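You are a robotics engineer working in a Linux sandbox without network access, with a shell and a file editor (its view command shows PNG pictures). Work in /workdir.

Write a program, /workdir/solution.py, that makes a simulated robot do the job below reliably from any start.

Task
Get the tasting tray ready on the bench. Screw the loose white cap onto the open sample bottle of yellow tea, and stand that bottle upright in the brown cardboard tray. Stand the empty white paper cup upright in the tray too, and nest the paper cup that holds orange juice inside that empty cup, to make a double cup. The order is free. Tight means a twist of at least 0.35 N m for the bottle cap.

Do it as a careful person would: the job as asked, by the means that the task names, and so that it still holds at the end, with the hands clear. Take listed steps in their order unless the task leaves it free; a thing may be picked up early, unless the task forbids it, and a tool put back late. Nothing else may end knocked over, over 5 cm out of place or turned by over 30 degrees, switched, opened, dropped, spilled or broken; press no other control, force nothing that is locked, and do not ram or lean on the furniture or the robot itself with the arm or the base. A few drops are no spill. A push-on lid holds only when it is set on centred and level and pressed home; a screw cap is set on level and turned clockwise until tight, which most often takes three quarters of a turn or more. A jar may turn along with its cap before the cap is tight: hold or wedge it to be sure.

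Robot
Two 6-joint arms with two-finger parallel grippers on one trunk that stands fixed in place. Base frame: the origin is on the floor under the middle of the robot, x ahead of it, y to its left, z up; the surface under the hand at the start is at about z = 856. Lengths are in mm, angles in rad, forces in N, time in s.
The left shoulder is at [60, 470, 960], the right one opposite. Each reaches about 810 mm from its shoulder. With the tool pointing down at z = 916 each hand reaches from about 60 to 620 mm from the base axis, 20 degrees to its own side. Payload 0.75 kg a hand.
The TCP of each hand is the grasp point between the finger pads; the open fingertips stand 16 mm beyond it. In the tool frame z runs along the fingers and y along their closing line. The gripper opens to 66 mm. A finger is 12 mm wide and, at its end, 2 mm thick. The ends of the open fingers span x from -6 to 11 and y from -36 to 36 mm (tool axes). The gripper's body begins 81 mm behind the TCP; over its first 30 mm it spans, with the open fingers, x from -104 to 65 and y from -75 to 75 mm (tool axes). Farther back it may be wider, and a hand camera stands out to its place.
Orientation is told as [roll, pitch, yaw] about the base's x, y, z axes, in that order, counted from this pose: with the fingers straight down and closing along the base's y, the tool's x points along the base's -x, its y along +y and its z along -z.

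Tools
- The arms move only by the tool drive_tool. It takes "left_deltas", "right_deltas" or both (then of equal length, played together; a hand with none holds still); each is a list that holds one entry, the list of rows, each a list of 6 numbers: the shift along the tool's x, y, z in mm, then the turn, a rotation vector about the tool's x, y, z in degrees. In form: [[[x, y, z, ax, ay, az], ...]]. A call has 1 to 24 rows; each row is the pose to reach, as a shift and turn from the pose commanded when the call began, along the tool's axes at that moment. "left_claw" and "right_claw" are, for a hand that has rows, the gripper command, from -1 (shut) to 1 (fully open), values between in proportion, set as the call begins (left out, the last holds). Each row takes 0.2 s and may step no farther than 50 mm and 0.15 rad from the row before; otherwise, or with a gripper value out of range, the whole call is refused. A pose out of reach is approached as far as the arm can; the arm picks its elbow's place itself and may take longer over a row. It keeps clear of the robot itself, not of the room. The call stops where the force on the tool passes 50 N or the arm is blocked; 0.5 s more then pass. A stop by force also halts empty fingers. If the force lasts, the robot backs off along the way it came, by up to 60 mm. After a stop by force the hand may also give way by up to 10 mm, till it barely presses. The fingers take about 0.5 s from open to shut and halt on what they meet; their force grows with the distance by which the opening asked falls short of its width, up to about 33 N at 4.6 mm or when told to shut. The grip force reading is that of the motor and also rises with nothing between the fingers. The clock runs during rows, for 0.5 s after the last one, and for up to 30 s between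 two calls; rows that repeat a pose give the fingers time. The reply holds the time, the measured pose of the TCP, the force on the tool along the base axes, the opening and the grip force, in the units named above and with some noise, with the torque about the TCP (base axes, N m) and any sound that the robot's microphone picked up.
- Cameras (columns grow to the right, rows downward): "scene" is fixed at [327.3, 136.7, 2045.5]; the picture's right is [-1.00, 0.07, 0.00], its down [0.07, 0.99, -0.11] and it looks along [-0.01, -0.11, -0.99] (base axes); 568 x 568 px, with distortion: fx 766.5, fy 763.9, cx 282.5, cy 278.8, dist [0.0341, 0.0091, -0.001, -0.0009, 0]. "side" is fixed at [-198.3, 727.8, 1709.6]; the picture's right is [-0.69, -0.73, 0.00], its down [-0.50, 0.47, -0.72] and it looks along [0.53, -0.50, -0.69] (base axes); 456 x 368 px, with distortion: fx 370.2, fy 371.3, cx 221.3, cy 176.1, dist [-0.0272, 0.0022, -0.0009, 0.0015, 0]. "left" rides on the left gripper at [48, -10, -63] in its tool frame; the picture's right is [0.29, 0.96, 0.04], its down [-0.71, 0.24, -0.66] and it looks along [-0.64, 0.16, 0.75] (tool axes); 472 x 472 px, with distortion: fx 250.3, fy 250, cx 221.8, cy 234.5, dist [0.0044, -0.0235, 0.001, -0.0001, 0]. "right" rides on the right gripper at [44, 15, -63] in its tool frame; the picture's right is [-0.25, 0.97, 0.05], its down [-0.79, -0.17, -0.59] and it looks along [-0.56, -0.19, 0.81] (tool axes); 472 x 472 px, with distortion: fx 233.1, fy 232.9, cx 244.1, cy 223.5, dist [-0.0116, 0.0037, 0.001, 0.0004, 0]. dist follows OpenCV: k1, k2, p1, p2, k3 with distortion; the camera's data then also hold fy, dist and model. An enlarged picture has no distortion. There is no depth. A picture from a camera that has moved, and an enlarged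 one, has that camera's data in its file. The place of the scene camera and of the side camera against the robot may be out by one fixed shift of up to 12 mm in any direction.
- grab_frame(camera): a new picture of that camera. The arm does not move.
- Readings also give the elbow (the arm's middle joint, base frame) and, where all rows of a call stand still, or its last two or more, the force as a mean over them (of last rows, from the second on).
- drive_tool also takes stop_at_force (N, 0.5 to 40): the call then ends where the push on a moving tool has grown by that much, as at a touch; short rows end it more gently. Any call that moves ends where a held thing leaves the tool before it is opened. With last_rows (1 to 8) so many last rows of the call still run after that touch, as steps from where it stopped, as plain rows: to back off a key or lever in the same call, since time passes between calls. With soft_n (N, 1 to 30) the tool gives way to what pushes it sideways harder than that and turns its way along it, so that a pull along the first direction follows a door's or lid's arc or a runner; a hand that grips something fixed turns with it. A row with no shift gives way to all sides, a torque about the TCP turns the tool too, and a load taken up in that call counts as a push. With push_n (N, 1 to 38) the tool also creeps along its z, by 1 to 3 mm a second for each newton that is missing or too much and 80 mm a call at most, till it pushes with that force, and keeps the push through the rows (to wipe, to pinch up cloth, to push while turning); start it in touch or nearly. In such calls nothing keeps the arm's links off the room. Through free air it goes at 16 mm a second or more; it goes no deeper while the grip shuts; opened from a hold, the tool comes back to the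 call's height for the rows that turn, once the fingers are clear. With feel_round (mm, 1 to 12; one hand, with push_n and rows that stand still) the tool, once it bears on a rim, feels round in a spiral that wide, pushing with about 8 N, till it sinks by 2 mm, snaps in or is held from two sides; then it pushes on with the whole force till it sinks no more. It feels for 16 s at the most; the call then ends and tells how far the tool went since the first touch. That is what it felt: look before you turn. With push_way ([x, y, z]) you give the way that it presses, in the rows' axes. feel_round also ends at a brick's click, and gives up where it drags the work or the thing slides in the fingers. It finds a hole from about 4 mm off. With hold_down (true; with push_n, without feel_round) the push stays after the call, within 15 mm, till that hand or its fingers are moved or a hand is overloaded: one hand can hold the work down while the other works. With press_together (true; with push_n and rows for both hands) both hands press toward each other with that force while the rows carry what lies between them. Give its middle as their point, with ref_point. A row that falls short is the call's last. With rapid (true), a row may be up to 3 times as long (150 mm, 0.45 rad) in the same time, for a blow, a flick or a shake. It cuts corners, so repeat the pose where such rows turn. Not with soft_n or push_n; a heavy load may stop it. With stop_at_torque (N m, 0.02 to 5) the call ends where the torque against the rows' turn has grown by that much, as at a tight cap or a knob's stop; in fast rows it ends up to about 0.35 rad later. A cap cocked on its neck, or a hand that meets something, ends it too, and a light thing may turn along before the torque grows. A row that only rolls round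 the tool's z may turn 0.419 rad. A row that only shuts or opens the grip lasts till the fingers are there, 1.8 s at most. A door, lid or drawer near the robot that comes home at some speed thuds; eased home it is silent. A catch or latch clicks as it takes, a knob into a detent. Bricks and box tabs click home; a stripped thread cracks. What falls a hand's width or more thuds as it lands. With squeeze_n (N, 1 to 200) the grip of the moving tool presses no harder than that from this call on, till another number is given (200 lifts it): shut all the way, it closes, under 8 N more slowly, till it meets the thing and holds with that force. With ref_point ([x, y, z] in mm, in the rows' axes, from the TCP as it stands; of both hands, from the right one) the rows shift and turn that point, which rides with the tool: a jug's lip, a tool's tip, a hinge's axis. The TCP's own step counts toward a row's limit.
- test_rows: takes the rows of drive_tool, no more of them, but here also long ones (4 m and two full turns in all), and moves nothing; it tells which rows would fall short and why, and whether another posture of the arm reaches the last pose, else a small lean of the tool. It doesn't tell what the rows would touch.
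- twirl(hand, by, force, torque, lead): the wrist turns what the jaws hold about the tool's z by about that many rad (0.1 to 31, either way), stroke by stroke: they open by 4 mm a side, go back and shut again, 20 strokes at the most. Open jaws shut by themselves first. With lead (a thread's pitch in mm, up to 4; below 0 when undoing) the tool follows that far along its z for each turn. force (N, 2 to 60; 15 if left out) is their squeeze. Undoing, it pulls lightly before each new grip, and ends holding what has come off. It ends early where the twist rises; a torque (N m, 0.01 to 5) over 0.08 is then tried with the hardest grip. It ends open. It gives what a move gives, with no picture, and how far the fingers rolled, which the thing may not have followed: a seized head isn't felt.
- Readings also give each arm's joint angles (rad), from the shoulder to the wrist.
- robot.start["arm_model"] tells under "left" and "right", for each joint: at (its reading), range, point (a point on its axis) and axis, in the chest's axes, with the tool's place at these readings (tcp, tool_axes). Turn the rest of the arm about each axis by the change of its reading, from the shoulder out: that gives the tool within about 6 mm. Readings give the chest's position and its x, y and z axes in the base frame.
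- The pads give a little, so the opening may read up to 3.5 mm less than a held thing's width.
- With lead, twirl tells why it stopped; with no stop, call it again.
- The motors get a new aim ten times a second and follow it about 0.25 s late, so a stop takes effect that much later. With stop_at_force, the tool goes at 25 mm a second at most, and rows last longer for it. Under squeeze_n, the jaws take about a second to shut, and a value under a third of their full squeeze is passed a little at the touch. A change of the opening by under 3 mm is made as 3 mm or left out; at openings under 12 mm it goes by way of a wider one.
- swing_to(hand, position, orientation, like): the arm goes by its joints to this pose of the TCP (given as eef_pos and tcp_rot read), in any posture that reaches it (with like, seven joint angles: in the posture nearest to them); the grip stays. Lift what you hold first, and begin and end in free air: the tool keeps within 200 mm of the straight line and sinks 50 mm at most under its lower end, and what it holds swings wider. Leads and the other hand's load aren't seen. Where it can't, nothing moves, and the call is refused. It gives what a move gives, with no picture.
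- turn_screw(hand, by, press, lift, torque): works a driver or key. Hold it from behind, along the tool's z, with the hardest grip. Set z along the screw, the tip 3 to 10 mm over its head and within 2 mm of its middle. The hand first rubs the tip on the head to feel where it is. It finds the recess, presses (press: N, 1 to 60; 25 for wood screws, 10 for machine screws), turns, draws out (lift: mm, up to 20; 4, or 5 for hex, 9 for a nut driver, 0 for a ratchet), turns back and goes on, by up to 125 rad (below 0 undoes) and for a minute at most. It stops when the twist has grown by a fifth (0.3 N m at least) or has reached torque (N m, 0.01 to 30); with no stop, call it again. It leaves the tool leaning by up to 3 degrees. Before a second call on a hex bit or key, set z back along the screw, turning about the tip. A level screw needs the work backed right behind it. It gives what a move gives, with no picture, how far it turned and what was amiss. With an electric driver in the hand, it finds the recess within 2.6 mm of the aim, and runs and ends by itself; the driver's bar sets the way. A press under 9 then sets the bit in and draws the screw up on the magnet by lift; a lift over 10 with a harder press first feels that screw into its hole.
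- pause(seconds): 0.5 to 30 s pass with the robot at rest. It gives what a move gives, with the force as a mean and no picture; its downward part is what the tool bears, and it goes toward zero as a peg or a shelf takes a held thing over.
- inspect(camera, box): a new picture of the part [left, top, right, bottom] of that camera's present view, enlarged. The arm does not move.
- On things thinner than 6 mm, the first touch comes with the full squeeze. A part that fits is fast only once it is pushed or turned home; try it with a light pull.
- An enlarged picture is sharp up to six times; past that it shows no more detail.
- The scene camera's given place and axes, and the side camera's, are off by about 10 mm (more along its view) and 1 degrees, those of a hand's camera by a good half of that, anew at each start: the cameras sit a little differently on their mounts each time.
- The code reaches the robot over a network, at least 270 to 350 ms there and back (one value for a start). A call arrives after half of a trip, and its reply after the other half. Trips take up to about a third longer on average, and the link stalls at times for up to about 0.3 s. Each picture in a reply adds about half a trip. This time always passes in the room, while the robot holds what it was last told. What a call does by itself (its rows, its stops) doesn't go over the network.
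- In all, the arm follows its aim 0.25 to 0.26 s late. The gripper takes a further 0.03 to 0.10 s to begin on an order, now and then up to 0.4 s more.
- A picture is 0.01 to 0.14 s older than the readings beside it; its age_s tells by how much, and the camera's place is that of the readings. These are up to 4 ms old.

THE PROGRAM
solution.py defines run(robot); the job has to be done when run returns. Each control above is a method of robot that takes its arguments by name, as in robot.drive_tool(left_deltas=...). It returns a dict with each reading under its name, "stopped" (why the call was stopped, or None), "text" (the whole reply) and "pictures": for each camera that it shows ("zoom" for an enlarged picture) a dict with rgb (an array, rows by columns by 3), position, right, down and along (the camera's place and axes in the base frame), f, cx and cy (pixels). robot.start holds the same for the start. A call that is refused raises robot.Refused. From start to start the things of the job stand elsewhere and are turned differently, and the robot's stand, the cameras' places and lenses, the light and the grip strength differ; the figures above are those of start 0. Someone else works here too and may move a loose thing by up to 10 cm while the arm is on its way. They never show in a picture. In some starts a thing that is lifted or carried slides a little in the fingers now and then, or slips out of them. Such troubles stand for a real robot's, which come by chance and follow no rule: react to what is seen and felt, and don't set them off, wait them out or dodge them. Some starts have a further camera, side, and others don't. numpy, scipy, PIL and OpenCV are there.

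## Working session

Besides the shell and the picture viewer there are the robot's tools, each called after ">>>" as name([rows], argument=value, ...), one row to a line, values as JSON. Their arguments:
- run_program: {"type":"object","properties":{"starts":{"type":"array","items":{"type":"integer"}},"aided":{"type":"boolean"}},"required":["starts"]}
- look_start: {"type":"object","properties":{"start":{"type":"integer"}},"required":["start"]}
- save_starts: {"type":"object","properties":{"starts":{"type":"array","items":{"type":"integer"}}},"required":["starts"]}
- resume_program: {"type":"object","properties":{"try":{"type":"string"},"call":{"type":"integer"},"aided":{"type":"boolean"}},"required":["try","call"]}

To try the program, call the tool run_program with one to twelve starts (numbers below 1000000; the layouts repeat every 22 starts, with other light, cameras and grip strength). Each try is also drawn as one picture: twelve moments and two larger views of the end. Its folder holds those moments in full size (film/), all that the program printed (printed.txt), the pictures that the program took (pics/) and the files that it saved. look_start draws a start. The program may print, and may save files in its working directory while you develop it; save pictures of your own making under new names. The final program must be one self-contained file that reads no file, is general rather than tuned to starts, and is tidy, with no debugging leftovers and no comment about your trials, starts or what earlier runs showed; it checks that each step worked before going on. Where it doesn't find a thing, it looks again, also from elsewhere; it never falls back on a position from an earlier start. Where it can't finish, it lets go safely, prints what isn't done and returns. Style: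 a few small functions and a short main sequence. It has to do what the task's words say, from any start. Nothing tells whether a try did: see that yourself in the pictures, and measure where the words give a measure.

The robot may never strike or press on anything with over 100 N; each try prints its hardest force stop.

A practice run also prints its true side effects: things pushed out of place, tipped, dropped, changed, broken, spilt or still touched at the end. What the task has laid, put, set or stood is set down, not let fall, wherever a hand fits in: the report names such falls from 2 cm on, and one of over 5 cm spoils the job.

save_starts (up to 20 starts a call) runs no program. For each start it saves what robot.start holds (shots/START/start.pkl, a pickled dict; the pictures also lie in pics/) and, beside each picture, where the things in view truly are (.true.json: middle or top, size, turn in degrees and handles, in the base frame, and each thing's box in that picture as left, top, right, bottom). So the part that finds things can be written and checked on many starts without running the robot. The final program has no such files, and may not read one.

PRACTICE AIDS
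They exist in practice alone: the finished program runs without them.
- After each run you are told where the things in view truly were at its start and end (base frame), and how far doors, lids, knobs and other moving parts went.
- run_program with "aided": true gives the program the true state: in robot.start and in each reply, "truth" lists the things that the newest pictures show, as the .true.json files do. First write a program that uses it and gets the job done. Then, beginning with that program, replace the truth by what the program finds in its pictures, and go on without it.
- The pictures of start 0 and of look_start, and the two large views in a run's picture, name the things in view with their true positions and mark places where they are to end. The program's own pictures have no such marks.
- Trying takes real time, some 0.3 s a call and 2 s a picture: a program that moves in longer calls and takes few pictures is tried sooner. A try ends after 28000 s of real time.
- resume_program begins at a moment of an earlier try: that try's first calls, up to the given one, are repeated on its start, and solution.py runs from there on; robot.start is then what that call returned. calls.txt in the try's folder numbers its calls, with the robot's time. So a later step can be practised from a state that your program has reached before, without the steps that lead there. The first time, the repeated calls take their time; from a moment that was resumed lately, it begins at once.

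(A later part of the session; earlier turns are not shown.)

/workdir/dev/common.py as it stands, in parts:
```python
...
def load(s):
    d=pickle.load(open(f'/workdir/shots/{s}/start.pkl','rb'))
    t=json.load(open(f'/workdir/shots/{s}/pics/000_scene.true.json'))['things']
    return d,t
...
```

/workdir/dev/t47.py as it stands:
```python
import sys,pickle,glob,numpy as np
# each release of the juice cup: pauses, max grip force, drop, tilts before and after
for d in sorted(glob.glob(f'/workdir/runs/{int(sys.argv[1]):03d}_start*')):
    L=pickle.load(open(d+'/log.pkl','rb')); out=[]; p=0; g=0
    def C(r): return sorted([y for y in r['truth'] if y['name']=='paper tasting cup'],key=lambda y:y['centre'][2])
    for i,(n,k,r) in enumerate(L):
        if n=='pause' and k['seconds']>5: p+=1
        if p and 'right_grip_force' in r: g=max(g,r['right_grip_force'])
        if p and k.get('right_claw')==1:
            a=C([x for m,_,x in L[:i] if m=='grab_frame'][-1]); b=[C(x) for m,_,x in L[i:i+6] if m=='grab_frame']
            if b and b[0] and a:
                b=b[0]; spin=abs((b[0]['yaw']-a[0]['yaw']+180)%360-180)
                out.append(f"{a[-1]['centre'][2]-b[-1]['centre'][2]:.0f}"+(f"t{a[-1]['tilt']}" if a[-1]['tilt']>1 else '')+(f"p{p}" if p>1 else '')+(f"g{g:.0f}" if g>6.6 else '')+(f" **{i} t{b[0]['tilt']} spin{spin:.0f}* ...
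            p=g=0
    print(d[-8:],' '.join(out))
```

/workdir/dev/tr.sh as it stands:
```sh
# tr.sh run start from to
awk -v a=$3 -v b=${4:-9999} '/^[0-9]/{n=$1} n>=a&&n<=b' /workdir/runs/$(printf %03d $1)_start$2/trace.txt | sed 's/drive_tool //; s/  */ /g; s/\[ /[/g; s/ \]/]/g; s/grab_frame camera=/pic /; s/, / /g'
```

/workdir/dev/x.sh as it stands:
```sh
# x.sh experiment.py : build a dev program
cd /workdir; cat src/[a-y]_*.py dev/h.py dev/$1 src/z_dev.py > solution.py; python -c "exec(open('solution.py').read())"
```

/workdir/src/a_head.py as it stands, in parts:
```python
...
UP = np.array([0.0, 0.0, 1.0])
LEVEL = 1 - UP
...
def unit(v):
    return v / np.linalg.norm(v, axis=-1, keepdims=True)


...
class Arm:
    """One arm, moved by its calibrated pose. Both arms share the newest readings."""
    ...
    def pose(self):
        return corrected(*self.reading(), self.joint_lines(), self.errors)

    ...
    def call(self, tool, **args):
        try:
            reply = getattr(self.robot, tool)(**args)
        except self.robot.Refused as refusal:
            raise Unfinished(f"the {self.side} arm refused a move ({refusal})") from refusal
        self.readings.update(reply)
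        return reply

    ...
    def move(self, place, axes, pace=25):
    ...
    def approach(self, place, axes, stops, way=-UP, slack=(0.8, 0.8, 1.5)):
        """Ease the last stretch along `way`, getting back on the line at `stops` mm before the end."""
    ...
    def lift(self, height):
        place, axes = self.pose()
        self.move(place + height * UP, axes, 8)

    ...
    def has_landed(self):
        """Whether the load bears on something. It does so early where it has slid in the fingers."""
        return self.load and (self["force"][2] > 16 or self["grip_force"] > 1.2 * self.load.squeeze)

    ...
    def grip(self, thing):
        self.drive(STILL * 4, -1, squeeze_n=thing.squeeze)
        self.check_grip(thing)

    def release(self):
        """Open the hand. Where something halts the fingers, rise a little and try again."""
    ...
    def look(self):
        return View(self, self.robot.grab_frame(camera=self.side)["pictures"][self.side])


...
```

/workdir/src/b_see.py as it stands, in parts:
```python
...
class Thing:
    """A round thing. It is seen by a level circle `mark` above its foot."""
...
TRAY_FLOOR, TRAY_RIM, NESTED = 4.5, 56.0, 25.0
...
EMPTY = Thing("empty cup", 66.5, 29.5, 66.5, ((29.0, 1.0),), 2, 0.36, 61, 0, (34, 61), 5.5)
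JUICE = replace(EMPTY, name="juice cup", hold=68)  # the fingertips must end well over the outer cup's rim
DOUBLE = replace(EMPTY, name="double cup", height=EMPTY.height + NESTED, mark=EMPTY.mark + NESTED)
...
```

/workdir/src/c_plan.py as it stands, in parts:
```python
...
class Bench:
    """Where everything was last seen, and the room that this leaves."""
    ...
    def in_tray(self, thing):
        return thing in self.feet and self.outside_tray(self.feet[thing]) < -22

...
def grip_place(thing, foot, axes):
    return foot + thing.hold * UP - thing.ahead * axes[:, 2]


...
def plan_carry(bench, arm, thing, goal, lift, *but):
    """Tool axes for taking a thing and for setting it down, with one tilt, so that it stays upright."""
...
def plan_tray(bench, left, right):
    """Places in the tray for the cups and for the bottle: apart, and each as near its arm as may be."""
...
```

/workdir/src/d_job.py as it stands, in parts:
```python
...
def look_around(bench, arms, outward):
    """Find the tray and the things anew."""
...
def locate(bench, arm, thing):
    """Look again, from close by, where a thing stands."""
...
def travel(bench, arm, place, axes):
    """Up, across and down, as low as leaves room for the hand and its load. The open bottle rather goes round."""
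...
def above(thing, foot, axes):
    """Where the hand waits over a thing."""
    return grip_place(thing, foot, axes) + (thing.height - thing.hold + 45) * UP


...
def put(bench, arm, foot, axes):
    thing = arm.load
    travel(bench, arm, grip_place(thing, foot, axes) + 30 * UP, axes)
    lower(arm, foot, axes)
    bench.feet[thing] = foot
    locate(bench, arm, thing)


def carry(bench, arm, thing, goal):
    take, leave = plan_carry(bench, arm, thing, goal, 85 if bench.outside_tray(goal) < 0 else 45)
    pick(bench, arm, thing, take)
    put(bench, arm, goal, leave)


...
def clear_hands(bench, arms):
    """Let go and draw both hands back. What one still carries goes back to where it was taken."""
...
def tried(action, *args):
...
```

>>> run_program(starts=[38,41,48,87,103,44], aided=true)

```text
start 38: the program ran to its end; ended at 282 s after 152 calls; force stops 0; side effects: cup tipped; cup tipped; spilled 13 ml or g; cup was dropped, not set down; something was spilt; picture: runs/049_start38/film.png
truly, at the start (base frame, mm): tea sample bottle middle [481.0, 246.0, 940.0], turned 25.0 degrees; delivery tray top [524.0, 44.0, 871.0], turned 3.0 degrees; paper tasting cup middle [431.0, -138.0, 900.0], turned 176.0 degrees; paper tasting cup middle [404.0, -234.0, 900.0], turned -23.0 degrees; bottle cap middle [391.0, 232.0, 875.0], turned -34.0 degrees; cardboard delivery tray middle [524.0, 44.0, 895.0], turned 3.0 degrees; stationery drawer middle [435.0, 144.0, 740.0], slid to 0.0 (shut 0.0, open 330.0); spares drawer middle [481.0, -247.0, 740.0], slid to 0.0 (shut 0.0, open 330.0)
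truly, at the end (base frame, mm): tea sample bottle middle [481.0, 246.0, 940.0], turned 25.0 degrees; delivery tray top [527.0, 43.0, 871.0], turned 3.0 degrees; paper tasting cup middle [508.0, 195.0, 891.0], turned -73.0 degrees; paper tasting cup middle [214.0, 274.0, 472.0], turned -177.0 degrees; cardboard delivery tray middle [527.0, 43.0, 895.0], turned 3.0 degrees; bottle cap middle [397.0, 226.0, 875.0], turned -34.0 degrees; delivery card middle [660.0, -136.0, 867.0], turned -88.0 degrees; stationery drawer middle [435.0, 144.0, 740.0], slid to 0.0 (shut 0.0, open 330.0); kitchen scale tare button middle [808.0, -36.0, 886.0], slid to -0.0 (shut 0.0, open 2.0); spares drawer middle [481.0, -247.0, 740.0], slid to 0.0 (shut 0.0, open 330.0); tag drawer middle [390.0, 535.0, 740.0], slid to 0.0 (shut 0.0, open 330.0); sponge middle [669.0, -350.0, 883.0]
truly, parts that move: stationery drawer slides from 0 (shut) to 330 (open) mm: 0 at the start, 0 to 0 on the way, 0 at the end; spares drawer slides from 0 (shut) to 330 (open) mm: 0 at the start, 0 to 0 on the way, 0 at the end; tag drawer slides from 0 (shut) to 330 (open) mm: 0 at the start, 0 to 0 on the way, 0 at the end; kitchen scale tare button slides from 0 (shut) to 2 (open) mm: -0 at the start, -0 to -0 on the way, -0 at the end; power button slides from 0 (shut) to 3 (open) mm: -0 at the start, -0 to -0 on the way, -0 at the end; print button slides from 0 (shut) to 3 (open) mm: -0 at the start, -0 to -0 on the way, -0 at the end
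setback: the empty cup is not where it was expected
TIP
2 cycles 1 full

start 41: the program ran to its end; ended at 1174 s after 604 calls; force stops 0; side effects: none; picture: runs/049_start41/film.png
truly, at the start (base frame, mm): tea sample bottle middle [498.0, 171.0, 942.0], turned -78.0 degrees; delivery tray top [448.0, -122.0, 873.0], turned -13.0 degrees; paper tasting cup middle [416.0, -241.0, 902.0], turned -99.0 degrees; paper tasting cup middle [327.0, -366.0, 902.0], turned 50.0 degrees; cardboard delivery tray middle [448.0, -122.0, 898.0], turned -13.0 degrees; bottle cap middle [414.0, 34.0, 877.0], turned -82.0 degrees; bottle cap middle [720.0, 589.0, 1066.0], turned -81.0 degrees; bottle cap middle [690.0, 492.0, 1061.0], turned -106.0 degrees; peach tea bottle middle [720.0, 589.0, 970.0], turned -81.0 degrees; orange juice bottle middle [690.0, 492.0, 967.0], turned -106.0 degrees; delivery card middle [605.0, -301.0, 869.0], turned -77.0 degrees; stationery drawer middle [411.0, 8.0, 742.0], slid to 0.0 (shut 0.0, open 330.0); spares drawer middle [371.0, -383.0, 742.0], slid to 0.0 (shut 0.0, open 330.0); bottle cap middle [719.0, 388.0, 1066.0], turned -96.0 degrees
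truly, at the end (base frame, mm): tea sample bottle middle [498.0, 171.0, 942.0], turned -78.0 degrees; delivery tray top [447.0, -119.0, 873.0], turned -13.0 degrees; paper tasting cup middle [430.0, -148.0, 906.0], turned -135.0 degrees; paper tasting cup middle [430.0, -148.0, 930.0], turned 68.0 degrees; cardboard delivery tray middle [447.0, -119.0, 898.0], turned -13.0 degrees; bottle cap middle [414.0, 34.0, 877.0], turned -82.0 degrees; delivery card middle [605.0, -301.0, 869.0], turned -77.0 degrees; stationery drawer middle [411.0, 8.0, 742.0], slid to 0.0 (shut 0.0, open 330.0); kitchen scale tare button middle [733.0, -223.0, 887.0], slid to -0.0 (shut 0.0, open 2.0); spares drawer middle [371.0, -383.0, 742.0], slid to 0.0 (shut 0.0, open 330.0); sponge middle [564.0, -518.0, 885.0]; kitchen scale middle [835.0, -228.0, 877.0], turned -125.0 degrees; tag drawer middle [451.0, 399.0, 742.0], slid to 0.0 (shut 0.0, open 330.0)
truly, parts that move: stationery drawer slides from 0 (shut) to 330 (open) mm: 0 at the start, 0 to 0 on the way, 0 at the end; spares drawer slides from 0 (shut) to 330 (open) mm: 0 at the start, 0 to 0 on the way, 0 at the end; tag drawer slides from 0 (shut) to 330 (open) mm: 0 at the start, 0 to 0 on the way, 0 at the end; kitchen scale tare button slides from 0 (shut) to 2 (open) mm: -0 at the start, -0 to -0 on the way, -0 at the end; power button slides from 0 (shut) to 3 (open) mm: -0 at the start, -0 to -0 on the way, -0 at the end; print button slides from 0 (shut) to 3 (open) mm: -0 at the start, -0 to -0 on the way, -0 at the end
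20 cycles 20 full

start 48: the program ran to its end; ended at 1134 s after 602 calls; force stops 0; side effects: none; picture: runs/049_start48/film.png
truly, at the start (base frame, mm): tea sample bottle middle [461.0, 280.0, 932.0], turned -177.0 degrees; delivery tray top [435.0, 64.0, 863.0], turned 2.0 degrees; paper tasting cup middle [284.0, -220.0, 892.0], turned 67.0 degrees; paper tasting cup middle [502.0, -224.0, 892.0], turned -111.0 degrees; bottle cap middle [317.0, 207.0, 867.0], turned -54.0 degrees; cardboard delivery tray middle [435.0, 64.0, 888.0], turned 2.0 degrees; stationery drawer middle [353.0, 164.0, 733.0], slid to 0.0 (shut 0.0, open 330.0); delivery card middle [567.0, -93.0, 859.0], turned -76.0 degrees; spares drawer middle [340.0, -229.0, 733.0], slid to 0.0 (shut 0.0, open 330.0)
truly, at the end (base frame, mm): tea sample bottle middle [461.0, 280.0, 932.0], turned -177.0 degrees; delivery tray top [435.0, 64.0, 863.0], turned 2.0 degrees; paper tasting cup middle [412.0, 47.0, 896.0], turned 76.0 degrees; paper tasting cup middle [412.0, 47.0, 921.0], turned -82.0 degrees; cardboard delivery tray middle [435.0, 64.0, 888.0], turned 2.0 degrees; bottle cap middle [317.0, 207.0, 867.0], turned -54.0 degrees; delivery card middle [567.0, -93.0, 859.0], turned -76.0 degrees; stationery drawer middle [353.0, 164.0, 733.0], slid to 0.0 (shut 0.0, open 330.0); kitchen scale tare button middle [707.0, -103.0, 878.0], slid to -0.0 (shut 0.0, open 2.0); spares drawer middle [340.0, -229.0, 733.0], slid to 0.0 (shut 0.0, open 330.0); bottle cap middle [820.0, 122.0, 1001.0], turned -151.0 degrees; empty tea bottle middle [820.0, 122.0, 932.0], turned -151.0 degrees; kitchen scale middle [797.0, -57.0, 868.0], turned -96.0 degrees;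 bottle cap middle [635.0, 565.0, 1057.0], turned -92.0 degrees
truly, parts that move: stationery drawer slides from 0 (shut) to 330 (open) mm: 0 at the start, 0 to 0 on the way, 0 at the end; spares drawer slides from 0 (shut) to 330 (open) mm: 0 at the start, 0 to 0 on the way, 0 at the end; print button slides from 0 (shut) to 3 (open) mm: -0 at the start, -0 to -0 on the way, -0 at the end; sticker roll lid turns from 0 (shut) to 105 (open) degrees: -0 at the start, -0 to -0 on the way, -0 at the end; kitchen scale tare button slides from 0 (shut) to 2 (open) mm: -0 at the start, -0 to -0 on the way, -0 at the end; power button slides from 0 (shut) to 3 (open) mm: -0 at the start, -0 to -0 on the way, -0 at the end
20 cycles 20 full

start 87: the program ran to its end; ended at 307 s after 166 calls; force stops 0; side effects: cup tipped; cup tipped; spilled 6 ml or g; something was spilt; picture: runs/049_start87/film.png
truly, at the start (base frame, mm): tea sample bottle middle [535.0, 302.0, 930.0], turned 136.0 degrees; delivery tray top [455.0, 90.0, 861.0], turned -1.0 degrees; paper tasting cup middle [379.0, -209.0, 890.0], turned 162.0 degrees; paper tasting cup middle [469.0, -111.0, 890.0], turned -98.0 degrees; bottle cap middle [587.0, 699.0, 1049.0], turned -98.0 degrees; bottle cap middle [603.0, 800.0, 1054.0], turned -73.0 degrees; cardboard delivery tray middle [455.0, 90.0, 884.0], turned -1.0 degrees; orange juice bottle middle [587.0, 699.0, 956.0], turned -98.0 degrees; peach tea bottle middle [603.0, 800.0, 958.0], turned -73.0 degrees; bottle cap middle [631.0, 601.0, 1054.0], turned -88.0 degrees; oolong tea bottle middle [631.0, 601.0, 958.0], turned -88.0 degrees; delivery card middle [614.0, -73.0, 857.0], turned -78.0 degrees;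 tag drawer middle [364.0, 573.0, 731.0], slid to 0.0 (shut 0.0, open 330.0); spares drawer middle [398.0, -213.0, 731.0], slid to 0.0 (shut 0.0, open 330.0); bottle cap middle [338.0, 297.0, 865.0], turned -48.0 degrees; kitchen scale tare button middle [652.0, 30.0, 876.0], slid to -0.0 (shut 0.0, open 2.0)
truly, at the end (base frame, mm): tea sample bottle middle [535.0, 302.0, 930.0], turned 136.0 degrees; delivery tray top [454.0, 94.0, 861.0], turned -3.0 degrees; paper tasting cup middle [426.0, 59.0, 885.0], turned -39.0 degrees; paper tasting cup middle [430.0, 83.0, 888.0], turned -2.0 degrees; cardboard delivery tray middle [454.0, 94.0, 884.0], turned -3.0 degrees; bottle cap middle [338.0, 297.0, 865.0], turned -48.0 degrees; kitchen scale tare button middle [652.0, 30.0, 876.0], slid to -0.0 (shut 0.0, open 2.0); stationery drawer middle [381.0, 180.0, 731.0], slid to -0.0 (shut 0.0, open 330.0); delivery card middle [614.0, -73.0, 857.0], turned -78.0 degrees; kitchen scale middle [752.0, 7.0, 866.0], turned -136.0 degrees; spares drawer middle [398.0, -213.0, 731.0], slid to 0.0 (shut 0.0, open 330.0); bottle cap middle [829.0, 160.0, 998.0], turned -72.0 degrees; empty tea bottle middle [829.0, 160.0, 930.0], turned -72.0 degrees; bottle cap middle [631.0, 601.0, 1054.0], turned -88.0 degrees
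truly, parts that move: tag drawer slides from 0 (shut) to 330 (open) mm: 0 at the start, 0 to 0 on the way, 0 at the end; spares drawer slides from 0 (shut) to 330 (open) mm: 0 at the start, 0 to 0 on the way, 0 at the end; kitchen scale tare button slides from 0 (shut) to 2 (open) mm: -0 at the start, -0 to -0 on the way, -0 at the end; stationery drawer slides from 0 (shut) to 330 (open) mm: 0 at the start, 0 to 0 on the way, -0 at the end; print button slides from 0 (shut) to 3 (open) mm: -0 at the start, -0 to -0 on the way, -0 at the end; power button slides from 0 (shut) to 3 (open) mm: -0 at the start, -0 to -0 on the way, -0 at the end; sticker roll lid turns from 0 (shut) to 105 (open) degrees: -0 at the start, -0 to -0 on the way, -0 at the end
TIP
4 cycles 3 full

start 103: the program ran to its end; ended at 531 s after 297 calls; force stops 0; side effects: cup tipped; cup tipped; spilled 6 ml or g; something was spilt; picture: runs/049_start103/film.png
truly, at the start (base frame, mm): tea sample bottle middle [457.0, 242.0, 931.0], turned 174.0 degrees; delivery tray top [468.0, -20.0, 862.0], turned 10.0 degrees; paper tasting cup middle [356.0, -231.0, 891.0], turned 95.0 degrees; paper tasting cup middle [459.0, -155.0, 891.0], turned -9.0 degrees; cardboard delivery tray middle [468.0, -20.0, 885.0], turned 10.0 degrees; bottle cap middle [573.0, 620.0, 1050.0], turned -96.0 degrees; bottle cap middle [586.0, 722.0, 1055.0], turned -71.0 degrees; bottle cap middle [345.0, 177.0, 866.0], turned -130.0 degrees; orange juice bottle middle [573.0, 620.0, 957.0], turned -96.0 degrees; peach tea bottle middle [586.0, 722.0, 959.0], turned -71.0 degrees; bottle cap middle [621.0, 524.0, 1055.0], turned -86.0 degrees; delivery card middle [613.0, -188.0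, 858.0], turned -81.0 degrees; oolong tea bottle middle [621.0, 524.0, 959.0], turned -86.0 degrees; stationery drawer middle [383.0, 95.0, 732.0], slid to 0.0 (shut 0.0, open 330.0); spares drawer middle [411.0, -297.0, 732.0], slid to 0.0 (shut 0.0, open 330.0)
truly, at the end (base frame, mm): tea sample bottle middle [457.0, 242.0, 931.0], turned 174.0 degrees; delivery tray top [468.0, -20.0, 862.0], turned 10.0 degrees; paper tasting cup middle [422.0, -43.0, 886.0], turned -111.0 degrees; paper tasting cup middle [447.0, -50.0, 889.0], turned 82.0 degrees; cardboard delivery tray middle [468.0, -20.0, 885.0], turned 10.0 degrees; bottle cap middle [345.0, 177.0, 866.0], turned -130.0 degrees; delivery card middle [613.0, -188.0, 858.0], turned -81.0 degrees; stationery drawer middle [383.0, 95.0, 732.0], slid to 0.0 (shut 0.0, open 330.0); kitchen scale tare button middle [723.0, -60.0, 877.0], slid to -0.0 (shut 0.0, open 2.0); spares drawer middle [411.0, -297.0, 732.0], slid to 0.0 (shut 0.0, open 330.0); sponge middle [634.0, -362.0, 874.0]; bottle cap middle [621.0, 524.0, 1055.0], turned -86.0 degrees; bottle cap middle [573.0, 620.0, 1050.0], turned -96.0 degrees; tag drawer middle [354.0, 488.0, 732.0], slid to 0.0 (shut 0.0, open 330.0); kitchen scale middle [825.0, -64.0, 867.0], turned -125.0 degrees; oolong tea bottle middle [621.0, 524.0, 959.0], turned -86.0 degrees
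truly, parts that move: stationery drawer slides from 0 (shut) to 330 (open) mm: 0 at the start, 0 to 0 on the way, 0 at the end; spares drawer slides from 0 (shut) to 330 (open) mm: 0 at the start, 0 to 0 on the way, 0 at the end; tag drawer slides from 0 (shut) to 330 (open) mm: 0 at the start, 0 to 0 on the way, 0 at the end; kitchen scale tare button slides from 0 (shut) to 2 (open) mm: -0 at the start, -0 to -0 on the way, -0 at the end; power button slides from 0 (shut) to 3 (open) mm: -0 at the start, -0 to -0 on the way, -0 at the end; print button slides from 0 (shut) to 3 (open) mm: -0 at the start, -0 to -0 on the way, -0 at the end
setback: the empty cup is not where it was expected
TIP
7 cycles 6 full

start 44: the program ran to its end; ended at 525 s after 265 calls; force stops 0; side effects: cup tipped; cup tipped; spilled 11 ml or g; something was spilt; picture: runs/049_start44/film.png
truly, at the start (base frame, mm): tea sample bottle middle [491.0, 264.0, 929.0], turned -98.0 degrees; delivery tray top [467.0, 33.0, 861.0], turned -15.0 degrees; paper tasting cup middle [326.0, -186.0, 889.0], turned 69.0 degrees; paper tasting cup middle [495.0, -265.0, 889.0], turned 23.0 degrees; bottle cap middle [382.0, 214.0, 864.0], turned -98.0 degrees; cardboard delivery tray middle [467.0, 33.0, 886.0], turned -15.0 degrees; stationery drawer middle [385.0, 147.0, 730.0], slid to 0.0 (shut 0.0, open 330.0); delivery card middle [580.0, -132.0, 856.0], turned -71.0 degrees; spares drawer middle [376.0, -246.0, 730.0], slid to 0.0 (shut 0.0, open 330.0)
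truly, at the end (base frame, mm): tea sample bottle middle [491.0, 264.0, 929.0], turned -98.0 degrees; delivery tray top [467.0, 34.0, 861.0], turned -15.0 degrees; paper tasting cup middle [408.0, 70.0, 899.0], turned -153.0 degrees; paper tasting cup middle [396.0, 78.0, 919.0], turned -179.0 degrees; cardboard delivery tray middle [467.0, 34.0, 886.0], turned -15.0 degrees; bottle cap middle [382.0, 214.0, 864.0], turned -98.0 degrees; delivery card middle [581.0, -131.0, 856.0], turned -71.0 degrees; stationery drawer middle [385.0, 147.0, 730.0], slid to -0.0 (shut 0.0, open 330.0); kitchen scale middle [730.0, -66.0, 865.0], turned -32.0 degrees; spares drawer middle [376.0, -246.0, 730.0], slid to 0.0 (shut 0.0, open 330.0); kitchen scale tare button middle [731.0, -168.0, 875.0], slid to -0.0 (shut 0.0, open 2.0); tag drawer middle [394.0, 540.0, 730.0], slid to 0.0 (shut 0.0, open 330.0)
truly, parts that move: stationery drawer slides from 0 (shut) to 330 (open) mm: 0 at the start, 0 to 0 on the way, -0 at the end; spares drawer slides from 0 (shut) to 330 (open) mm: 0 at the start, 0 to 0 on the way, 0 at the end; tag drawer slides from 0 (shut) to 330 (open) mm: 0 at the start, 0 to 0 on the way, 0 at the end; print button slides from 0 (shut) to 3 (open) mm: -0 at the start, -0 to -0 on the way, -0 at the end; kitchen scale tare button slides from 0 (shut) to 2 (open) mm: -0 at the start, -0 to -0 on the way, -0 at the end; power button slides from 0 (shut) to 3 (open) mm: -0 at the start, -0 to -0 on the way, -0 at the end; sticker roll lid turns from 0 (shut) to 105 (open) degrees: -0 at the start, -0 to -0 on the way, -0 at the end
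the juice cup is not in the right hand
6 cycles 6 full
```

```bash
cd /workdir; python dev/t47.py 49
```

```text
start103 -1t2 1 -2 0 0 -2 30t2 **294 t82 spin146**
_start38 2 37t2 **149 t82 spin180**
_start41 3p2g7 0 0 1 -1 -1 -2 -1 0t2 -1 -1 -1t2 0 -1 -1 1 0 0 0 0
_start44 1t2 -1p3g8 -2 -4t2 -3t3p2g23 -3
_start48 4 0 0 0 -2 -2 -1 -2 -2 -1 0 -2 -2 -1 0 -1 0t2 0 0 -1
_start87 2 0 -1 32 **163 t83 spin144**
```

```bash
cd /workdir; f() { sh dev/tr.sh 49 $1 $2 $3 | grep -v '# [mn]' | sed 's/ Tz[^ ]*//; s/right //' | cut -c1-130; echo; }; f 38 134 152; f 87 150 166; f 103 280 297; f 44 232 265
```

```text
134 243.8 squeeze_n=5.5 4x[0. 0. 0. 0. 0. 0.] right_claw=-1.0 -> [465.7 17.1 970.8] F[-4.4 -4.4 2.2] w51.2 g4.1
135 245.9 4x[-36.7 1.4 -37.4 0. -2.4 -0.] -> [467.4 17.4 993.3] F[7.9 9.9 -2.2] w48.7 g3.7
136 pic right
 T cup [468 16 904] yaw 179.0 tilt 0 foot 871.0
 T cup [469 16 949] yaw -8.0 tilt 0 foot 916.0
137 248.5 6x[-30.6 1.5 -33. 0. 0. 0.] -> [467.7 17.2 1037.7] F[1.6 0.2 -9.6] w47.7 g3.8
138 251.0 8x[28.5 -63.3 -30.1 -0.6 -0.2 -0.1] -> [488.4 -54.2 1043.9] F[16.0 15.5 2.3] w47.7 g3.5
139 pic right
 T cup [488 -53 1000] yaw -6.0 tilt 2 foot 966.0
 # find empty cup [465.2 11.4 935.5] vote 0.82 views 1
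140 254.6 8x[-19.9 63.2 46. 1. 1.6 0.1] -> [469.7 17.1 1048.9] F[-14.1 -17.5 -7.5] w46.4 g3.9
 # == lower
141 256.0 3x[16.3 4.5 13.3 -0.8 1. -0.4] -> [464.4 19.4 1030.5] F[2.9 3.7 6.6] w46.4 g4.0
142 257.3 2x[7. -4.2 8. -0.1 -0.4 0.3] -> [465.2 19.4 1019.8] F[2.1 4.1 5.8] w46.4 g4.4
143 260.4 11x[22.3 -2.4 22.8 0.4 0.1 0.4] -> [466.2 18.7 990.0] F[1.8 2.1 5.4] w46.4 g4.3
144 269.2 pause seconds=8
145 271.7 8x[8.1 -0.5 8.4 0.1 -1. 0.] -> [467.4 18.6 978.5] F[0.6 3.3 6.0] w46.4 g4.1
146 273.1 3x[-2.3 0.4 0.5 -0.2 0.3 -0.1] -> [467.5 18.8 976.3] F[-11.6 -13.1 -1.1] w46.4 g4.1
147 274.4 2x[7.3 -0.4 4.4 0. 0.1 0.] -> [467.2 18.6 971.6] F[2.7 2.1 6.2] w46.4 g4.3
148 pic right
 T cup [468 16 904] yaw 179.0 tilt 2 foot 870.0
 T cup [468 16 928] yaw -7.0 tilt 2 foot 893.0
149 276.2 1x[0. 0. 0. 0. 0. 0.] right_claw=1.0 -> [466.8 18.2 970.3] F[-7.3 -7.6 1.4] w65.7 g0.4
150 278.7 8x[-60.5 3.6 -60.3 -0.1 -1.7 -0.] -> [468.6 21.2 1027.6] F[-0.4 -0.4 -8.6] w65.7 g0.0
151 281.5 pause seconds=2 !! heard: thud thud
152 pic right
 T cup [508 195 891] yaw -73.0 tilt 82 foot 848.0
 T cup [281 283 890] yaw -1.0 tilt 82 foot 845.0
 T tray [527 43 895] yaw 3.0 tilt 0 foot 867.0
 T cap [397 226 875] yaw -34.0 tilt 0 foot 866.0

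150 pic right
 T cup [401 63 894] yaw 178.0 tilt 0 foot 861.0
 T cup [401 64 934] yaw -62.0 tilt 0 foot 900.0
151 274.7 6x[-32.5 0.4 -31.2 0. 0. 0.] -> [402.0 68.9 1017.0] F[-1.7 -0.3 -11.1] w51.0 g2.9
152 277.1 8x[26.3 -66. -34. 0.1 -0.2 0.2] -> [435.6 -1.6 1028.7] F[16.1 18.4 2.4] w51.0 g3.3
153 pic right
 T cup [434 -4 990] yaw -62.0 tilt 1 foot 956.0
 # find empty cup [396.2 68. 926.5] vote 0.71 views 1
154 280.1 8x[-16.7 68.2 47.1 0.2 2.1 -0.5] -> [402.6 68.4 1030.5] F[-11.6 -21.9 -6.4] w51.0 g2.8
 # == lower
155 281.3 2x[13.1 2.9 11.4 -0.8 0.7 -0.1] -> [400.9 71.5 1021.9] F[2.4 4.1 6.9] w51.0 g2.4
156 282.9 3x[13. -3.7 11. 0.2 -0.6 0.7] -> [402.3 69.7 1003.2] F[1.8 3.3 6.1] w51.0 g3.2
157 286.0 11x[23.1 2.9 21.1 -0.1 0.8 -0.5] -> [401.2 70.6 973.2] F[3.1 3.3 5.9] w51.0 g3.0
158 294.9 pause seconds=8
159 297.3 8x[7.7 -0.1 7.2 0.2 0.3 0.1] -> [401.3 70.2 961.5] F[3.3 3.3 7.1] w51.0 g2.9
160 298.8 3x[2.2 -0. 2.1 -0. -0.5 0.1] -> [401.7 70.4 958.3] F[2.6 3.6 5.6] w50.8 g6.3
161 300.0 2x[0.7 -0. 0.6 -0. -0.2 0.1] -> [401.7 70.3 957.9] F[1.8 1.2 6.0] w50.1 g4.1
162 pic right
 T cup [401 65 895] yaw 177.0 tilt 2 foot 860.0
 T cup [401 66 920] yaw -63.0 tilt 1 foot 886.0
163 301.5 1x[0. 0. 0. 0. 0. 0.] right_claw=1.0 -> [401.7 70.4 957.8] F[0.6 -1.0 5.1] w66.0 g0.0
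164 303.7 7x[-60.9 0.8 -54.3 -0.1 -2.5 -0.1] -> [400.8 73.7 1003.9] F[-1.3 -0.4 -10.1] w66.0 g0.0
165 306.6 pause seconds=2
166 pic right
 T cup [426 59 885] yaw -39.0 tilt 83 foot 847.0
 T cup [430 83 888] yaw -2.0 tilt 83 foot 844.0
 T tray [454 94 884] yaw -3.0 tilt 0 foot 857.0

280 pic right
 T cup [422 -42 895] yaw 99.0 tilt 0 foot 862.0
 T cup [423 -42 941] yaw 0.0 tilt 1 foot 907.0
281 497.2 6x[-15.8 1.9 -42.1 0. 0. 0.] -> [422.1 -39.2 1033.2] F[-6.8 -7.2 -9.6] w47.3 g3.5
282 499.6 8x[42. -68. -8.3 -0.4 0.3 -0.6] -> [443.0 -114.8 1021.9] F[16.3 15.9 5.2] w46.4 g3.7
283 pic right
 T cup [445 -114 982] yaw -1.0 tilt 4 foot 947.0
 # find empty cup [425.1 -46.7 927.5] vote 0.85 views 1
284 502.5 8x[-37.5 66.4 26.8 0.5 1.1 0.] -> [420.9 -41.7 1028.0] F[-15.8 -18.9 -9.8] w46.4 g3.8
 # == lower
285 503.8 2x[5.4 -2.1 12.1 -0.5 0.4 0.1] -> [422.5 -40.0 1020.7] F[3.1 5.3 7.6] w46.4 g3.9
286 505.2 3x[7.1 -0.3 13.1 -0. 0.6 -0.] -> [421.3 -40.9 1005.3] F[3.7 4.5 6.5] w46.4 g3.2
287 508.2 11x[11.5 -0.7 29.2 0.3 -0.2 -0.3] -> [420.7 -40.8 972.5] F[4.7 6.4 7.1] w46.4 g4.2
288 517.0 pause seconds=8
289 519.2 7x[3.4 0.1 8.8 0.2 -0.4 0.6] -> [421.4 -41.0 962.9] F[0.2 -0.2 4.0] w46.4 g4.0
290 520.6 3x[1.2 0.4 3. -0.3 -0.2 0.2] -> [420.4 -40.0 960.1] F[3.9 4.6 6.0] w46.4 g3.9
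291 521.9 2x[0.5 -0.6 1.3 0.3 -0.1 0.] -> [420.3 -40.3 959.3] F[4.7 4.9 6.1] w46.4 g3.9
292 523.1 2x[0.3 -0. 0.8 0.1 -0.1 -0.] -> [421.3 -40.4 958.0] F[5.2 5.1 6.6] w46.4 g3.7
293 pic right
 T cup [423 -39 895] yaw 103.0 tilt 2 foot 861.0
 T cup [423 -40 919] yaw -1.0 tilt 2 foot 884.0
294 524.9 1x[0. 0. 0. 0. 0. 0.] right_claw=1.0 -> [421.2 -40.3 958.0] F[1.4 1.6 4.1] w65.9 g0.0
295 527.1 7x[-31.4 -0.1 -73.4 -0.1 -2.2 0.3] -> [422.7 -41.1 1013.1] F[-2.9 -1.4 -10.1] w65.9 g0.0
296 529.9 pause seconds=2
297 pic right
 T cup [422 -43 886] yaw -111.0 tilt 82 foot 843.0
 T cup [447 -50 889] yaw 82.0 tilt 83 foot 844.0

232 448.3 2x[1.3 -0.4 1.8 0.1 -0.2 -0.5] -> [395.7 33.6 955.2] F[3.0 4.9 7.1] w43.0 g3.7
233 pic right
 T cup [396 31 894] yaw 82.0 tilt 1 foot 860.0
 T cup [396 31 915] yaw 56.0 tilt 1 foot 881.0
234 451.3 1x[0. 0. 0. 0. 0. 0.] right_claw=1.0 -> [396.8 33.4 955.1] F[-0.9 -3.4 -2.1] w66.1 g0.0
235 453.6 7x[-49.2 2.5 -63.6 -0.5 -2.1 0.3] -> [396.6 35.9 1004.5] F[-2.6 -1.9 -9.9] w66.1 g0.2
236 456.4 pause seconds=2
237 pic right
 T cup [396 32 894] yaw 82.0 tilt 0 foot 860.0
 T cup [396 32 918] yaw 56.0 tilt 0 foot 885.0
238 pic right
 # find double cup [393. 33.3 952.] vote 0.82 views 1
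 # CYCLE
239 459.1 5x[23.6 -3.9 25.9 0.2 0.1 0.] -> [396.8 33.6 982.0] F[11.1 17.3 4.4] w66.1 g0.0
240 460.7 4x[23.3 1.1 32. 0.4 2.5 -0.3] -> [397.9 34.0 960.9] F[0.4 -1.3 5.3] w66.1 g0.1
241 462.1 3x[5.2 0.8 4.8 -0.3 -0.1 -0.1] -> [395.9 34.0 954.9] F[2.5 3.9 6.9] w66.1 g0.1
242 463.3 2x[0.7 -1.7 0.6 0.1 0. 0.1] -> [395.8 33.5 952.4] F[4.4 5.3 6.5] w66.1 g0.1
243 464.6 2x[-6.1 -0.8 -4.2 0.1 -0.3 0.] -> [395.7 33.0 952.1] F[-12.4 -16.2 -4.1] w66.1 g0.0
244 465.8 2x[-1.6 -0.8 -1.2 0.1 -0. 0.] -> [397.0 33.2 955.0] F[-12.5 -17.4 -3.9] w66.1 g0.0
245 468.2 squeeze_n=5.5 4x[0. 0. 0. 0. 0. 0.] right_claw=-1.0 -> [397.5 33.7 956.4] F[-10.2 -15.1 -0.6] w49.0 g3.1
246 470.6 4x[-29.2 0.7 -39.4 -0.1 -2.3 0.] -> [399.6 33.4 978.6] F[2.4 4.8 -6.7] w48.8 g2.9
247 pic right
 T cup [399 31 894] yaw 82.0 tilt 0 foot 861.0
 T cup [399 31 934] yaw 56.0 tilt 0 foot 901.0
248 473.0 6x[-26. 0.6 -36.7 0. 0. 0.] -> [398.5 32.5 1022.5] F[-0.5 -1.9 -10.9] w43.7 g3.5
249 475.4 8x[34.8 -65.5 -20.9 -0.3 0.1 0.1] -> [428.6 -35.3 1025.3] F[16.1 18.6 4.4] w43.7 g2.6
250 pic right
 T cup [428 -38 979] yaw 56.0 tilt 1 foot 946.0
 # find empty cup [394.5 33.8 927.] vote 0.86 views 1
251 478.3 8x[-24. 65.7 40.2 0.2 1.9 -0.2] -> [399.2 32.6 1027.8] F[-13.7 -21.6 -8.4] w43.7 g3.2
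 # == lower
252 479.6 2x[8.9 1.8 10.7 -0.3 0.2 -0.4] -> [398.8 33.2 1018.3] F[4.0 6.2 7.3] w43.7 g3.0
253 481.0 3x[7.5 0.7 10.5 0.1 -0.3 -0.] -> [396.5 35.5 1007.6] F[4.0 3.9 7.5] w43.7 g3.1
254 482.2 2x[-4.2 -4.7 -3.8 0.1 -0.2 0.1] -> [398.5 33.4 1006.6] F[-14.4 -18.9 -7.3] w43.7 g2.9
255 485.4 12x[23.4 2.5 31.2 0.1 0.5 0.4] -> [399.3 36.6 971.6] F[-5.1 -9.1 -0.9] w43.7 g2.9
256 486.6 2x[-2.4 -3. -4.9 0.1 0.9 0.1] -> [398.4 33.8 971.4] F[-13.4 -18.7 -5.8] w43.7 g2.8
257 495.4 pause seconds=8
258 497.7 7x[9.8 -0.3 10.7 -0. -0.3 -0.1] -> [400.0 33.0 963.5] F[2.0 5.0 6.5] w43.7 g3.1
259 499.7 3x[2.3 -0.1 3.2 -0. -0.4 0.4] -> [400.3 32.9 957.7] F[0.9 -1.2 2.5] w51.7 g10.3
260 501.6 2x[-28.3 1. -35. -0.1 -2.6 -0.] -> [400.1 32.5 974.5] F[5.0 8.4 -4.3] w47.3 g2.2
261 510.4 pause seconds=8
262 512.8 8x[24.7 -1.4 32. 0.3 2.6 -0.7] -> [401.8 33.9 966.1] F[2.3 3.5 6.5] w43.0 g3.8
263 515.0 4x[2.8 -2.2 4. -0.1 -0.4 1.] -> [402.8 34.6 960.7] F[0.1 0.5 3.8] w49.0 g11.0
264 516.2 2x[-27.7 1.1 -33.8 -0.1 -2.5 -0.] -> [404.1 33.0 972.3] F[-0.7 -1.7 -11.0] w54.4 g7.2
265 525.0 pause seconds=8
```

```bash
cd /workdir; cat > dev/t48.py <<'EOF'
import sys,pickle,glob,numpy as np,collections
# all releases of the juice cup over the outer one
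T=collections.defaultdict(lambda:[0,0])
for run in sys.argv[1:]:
  for d in sorted(glob.glob(f'/workdir/runs/{int(run):03d}_start*')):
    L=pickle.load(open(d+'/log.pkl','rb'))
    def C(r): return sorted([y for y in r.get('truth') or [] if y['name']=='paper tasting cup'],key=lambda y:y['centre'][2])
    held=False; a=None
    for i,(n,k,r) in enumerate(L):
        if n=='grab_frame' and held: a=C(r)
        if k.get('right_claw')==-1: held=True
        if held and k.get('right_claw',-1)>0:
            held=False
            if not(a and len(a)==2 and np.linalg.norm(np.subtract(a[0]['centre'],a[1]['centre']))<45): continue
            B=[]
            for m,kk,x in L[i:]:
                if kk.get('right_claw')==-1 or len(B)==3: break
                if m=='grab_frame' and C(x): B.append(C(x))
            ev=any(b[0]['tilt']>2 or abs((b[0]['yaw']-a[0]['yaw']+180)%360-180)>15 for b in B if len(b)==2)
            gap=a[1]['centre'][2]-a[0]['centre'][2]
            t=T[(0 if gap<=25 else 1 if gap<=27 else 2 if gap<=30 else 3,min(max(a[1]['tilt'],a[0]['tilt']),4))]; t[0]+=ev; t[1]+=1
for g,nm in enumerate(('<=25','26-27','28-30','>30')): print(nm,*[f't{t}:{T[g,t][0]}/{T[g,t][1]}' for t in range(5)])
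EOF
python dev/t48.py 35 36 37 39 40 41; python dev/t48.py 49; python dev/t48.py 31;  python dev/t48.py 33; python dev/t48.py 32
```

```text
<=25 t0:0/23 t1:2/22 t2:2/23 t3:0/6 t4:5/16
26-27 t0:0/5 t1:0/18 t2:1/13 t3:0/4 t4:0/2
28-30 t0:0/4 t1:1/17 t2:1/13 t3:2/6 t4:1/8
>30 t0:0/1 t1:1/7 t2:0/4 t3:0/3 t4:0/1
<=25 t0:0/7 t1:0/39 t2:3/10 t3:0/1 t4:0/0
26-27 t0:0/1 t1:0/1 t2:0/0 t3:0/0 t4:0/0
28-30 t0:0/1 t1:0/1 t2:0/0 t3:0/0 t4:0/0
>30 t0:0/0 t1:0/0 t2:0/0 t3:0/0 t4:0/0
<=25 t0:0/0 t1:0/0 t2:0/0 t3:0/0 t4:0/0
26-27 t0:0/0 t1:0/0 t2:0/0 t3:0/0 t4:0/0
28-30 t0:0/0 t1:0/0 t2:0/0 t3:0/0 t4:0/0
>30 t0:0/0 t1:0/0 t2:0/0 t3:0/0 t4:0/0
<=25 t0:0/14 t1:0/13 t2:1/3 t3:0/0 t4:0/0
26-27 t0:0/0 t1:0/1 t2:0/0 t3:0/1 t4:0/0
28-30 t0:0/0 t1:0/0 t2:0/0 t3:0/0 t4:0/0
>30 t0:0/0 t1:0/0 t2:0/0 t3:0/0 t4:0/0
<=25 t0:0/0 t1:1/4 t2:0/0 t3:0/0 t4:0/0
26-27 t0:0/0 t1:0/0 t2:0/0 t3:0/0 t4:0/0
28-30 t0:0/0 t1:0/0 t2:0/0 t3:0/0 t4:0/0
>30 t0:0/0 t1:0/0 t2:0/0 t3:0/0 t4:0/0
```

```bash
cd /workdir/dev; cat > e22.py <<'EOF'
def cups(arm):
    arm.look(); T=arm.robot.log[-1][2]['truth']; return sorted([x for x in T if x['name']=='paper tasting cup'],key=lambda x:np.linalg.norm(np.add(x['centre'],33*UP)-arm.pose()[0]))
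def run(robot):
    readings, bench = dict(robot.start), Bench()
    left,arm=arms=[Arm(robot, side, readings) for side in ("left", "right")]
    def first():
        look_around(bench,arms,0)
        if not bench.in_tray(EMPTY): carry(bench, arm, EMPTY, plan_tray(bench, left, arm)[0])
    for _ in range(3):
        if tried(first): break
        clear_hands(bench,arms)
    out=[]
    def S(): return dict(c=cups(arm),pose=arm.pose(),w=float(arm['grip_width']),g=float(arm['grip_force']),n=len(robot.log)-1)
    def cycle(k):
        sq,hold=[(2.5,68),(5.5,68),(2.5,64),(5.5,64)][k%4]
        object.__setattr__(JUICE,'squeeze',sq); object.__setattr__(JUICE,'hold',hold)
        take, leave = plan_carry(bench, arm, JUICE, bench.feet[EMPTY] + NESTED * UP, 75, EMPTY)
        travel(bench, arm, above(JUICE, bench.feet[JUICE], take), take)
        arm.approach(grip_place(JUICE, locate(bench, arm, JUICE), take), take, (38, 22, 8))
        arm.grip(JUICE); o=dict(sq=sq,hold=hold,grip=S(),foot=bench.feet[JUICE]); out.append(o)
        arm.load, arm.taken_with = JUICE, take
        arm.sag = (grip_place(JUICE, bench.feet[JUICE], take) - arm.pose()[0])[2]
        arm.lift(30)
        aside = 40 * unit(leave[:, 0] * LEVEL) - 65 * leave[:, 1]
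        travel(bench, arm, grip_place(JUICE, bench.feet[EMPTY], leave) + 95 * UP + aside, leave)
        foot = locate(bench, arm, EMPTY)
        arm.move(grip_place(JUICE, foot, leave) + 95 * UP, leave, 10)
        place = grip_place(JUICE, foot+NESTED*UP, leave) + (2 - arm.sag) * UP
        arm.approach(place + 16 * UP, leave, (46,32), slack=(1.5, 1.5, 5))
        arm.call('pause',seconds=5); o['mid']=S()
        for _ in range(6):
            here = arm.pose()[0]
            if here[2] < place[2] + 1.2 or arm.has_landed(): break
            arm.move(here + 0.65 * (place[2] - here[2]) * UP, leave, 1.5)
        arm.call('pause',seconds=6); o['end']=e=S(); o['place']=place
        c=e['c']
        if c[0]['tilt']<2 and c[1]['tilt']<2:
            arm.release(); arm.move(above(JUICE, foot+NESTED*UP, leave) + 10 * UP, leave, 8); o['after']=S(); _pk.dump(out,open('cycles.pkl','wb'))
            bench.feet[DOUBLE]=foot; foot=locate(bench,arm,DOUBLE); del bench.feet[DOUBLE]
            arm.approach(grip_place(JUICE,foot+NESTED*UP,leave),leave,(22,8)); arm.grip(JUICE); arm.load=JUICE; arm.sag=0
        _pk.dump(out,open('cycles.pkl','wb'))
        arm.lift(25); arm.lift(40); put(bench,arm,bench.feet[JUICE],take)
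    bad=0
    for k in range(16):
        if not tried(cycle,k):
            bad+=1
            if bad>2 or not (tried(clear_hands,bench,arms) and tried(first)): break
Thing.__hash__=lambda s:hash(s.name)
Arm.has_landed=lambda self: self.load and (self["force"][2] > 16 or 6.6<self["grip_force"]<20)
EOF
cat > t49.py <<'EOF'
import sys,pickle,glob,numpy as np
R={}
for f in sorted(glob.glob(f'/workdir/runs/{int(sys.argv[1]):03d}_*/cycles.pkl')):
    for o in pickle.load(open(f,'rb')):
        if 'end' not in o: continue
        e=o['end']['c']; a=o.get('after'); A=o['end']['pose'][1]
        if len(e)<2: continue
        ev=a and (len(a['c'])<2 or a['c'][1]['tilt']>2 or abs((a['c'][1]['yaw']-e[1]['yaw']+180)%360-180)>15)
        R.setdefault((o['sq'],o['hold']),{}).setdefault(f.split('start')[1][:-11]+'(%.0f)'%np.degrees(np.arccos(-A[2,2])),[]).append(f"{o['mid']['c'][0]['tilt']}{e[0]['tilt']}g{e[0]['centre'][2]-e[1]['centre'][2]:.0f}"+('**' if ev else ''))
for k in sorted(R): print(k,' | '.join(s+' '+' '.join(v) for s,v in R[k].items()))
EOF
cd ..; sh dev/x.sh e22.py
```

```text
(no output)
```

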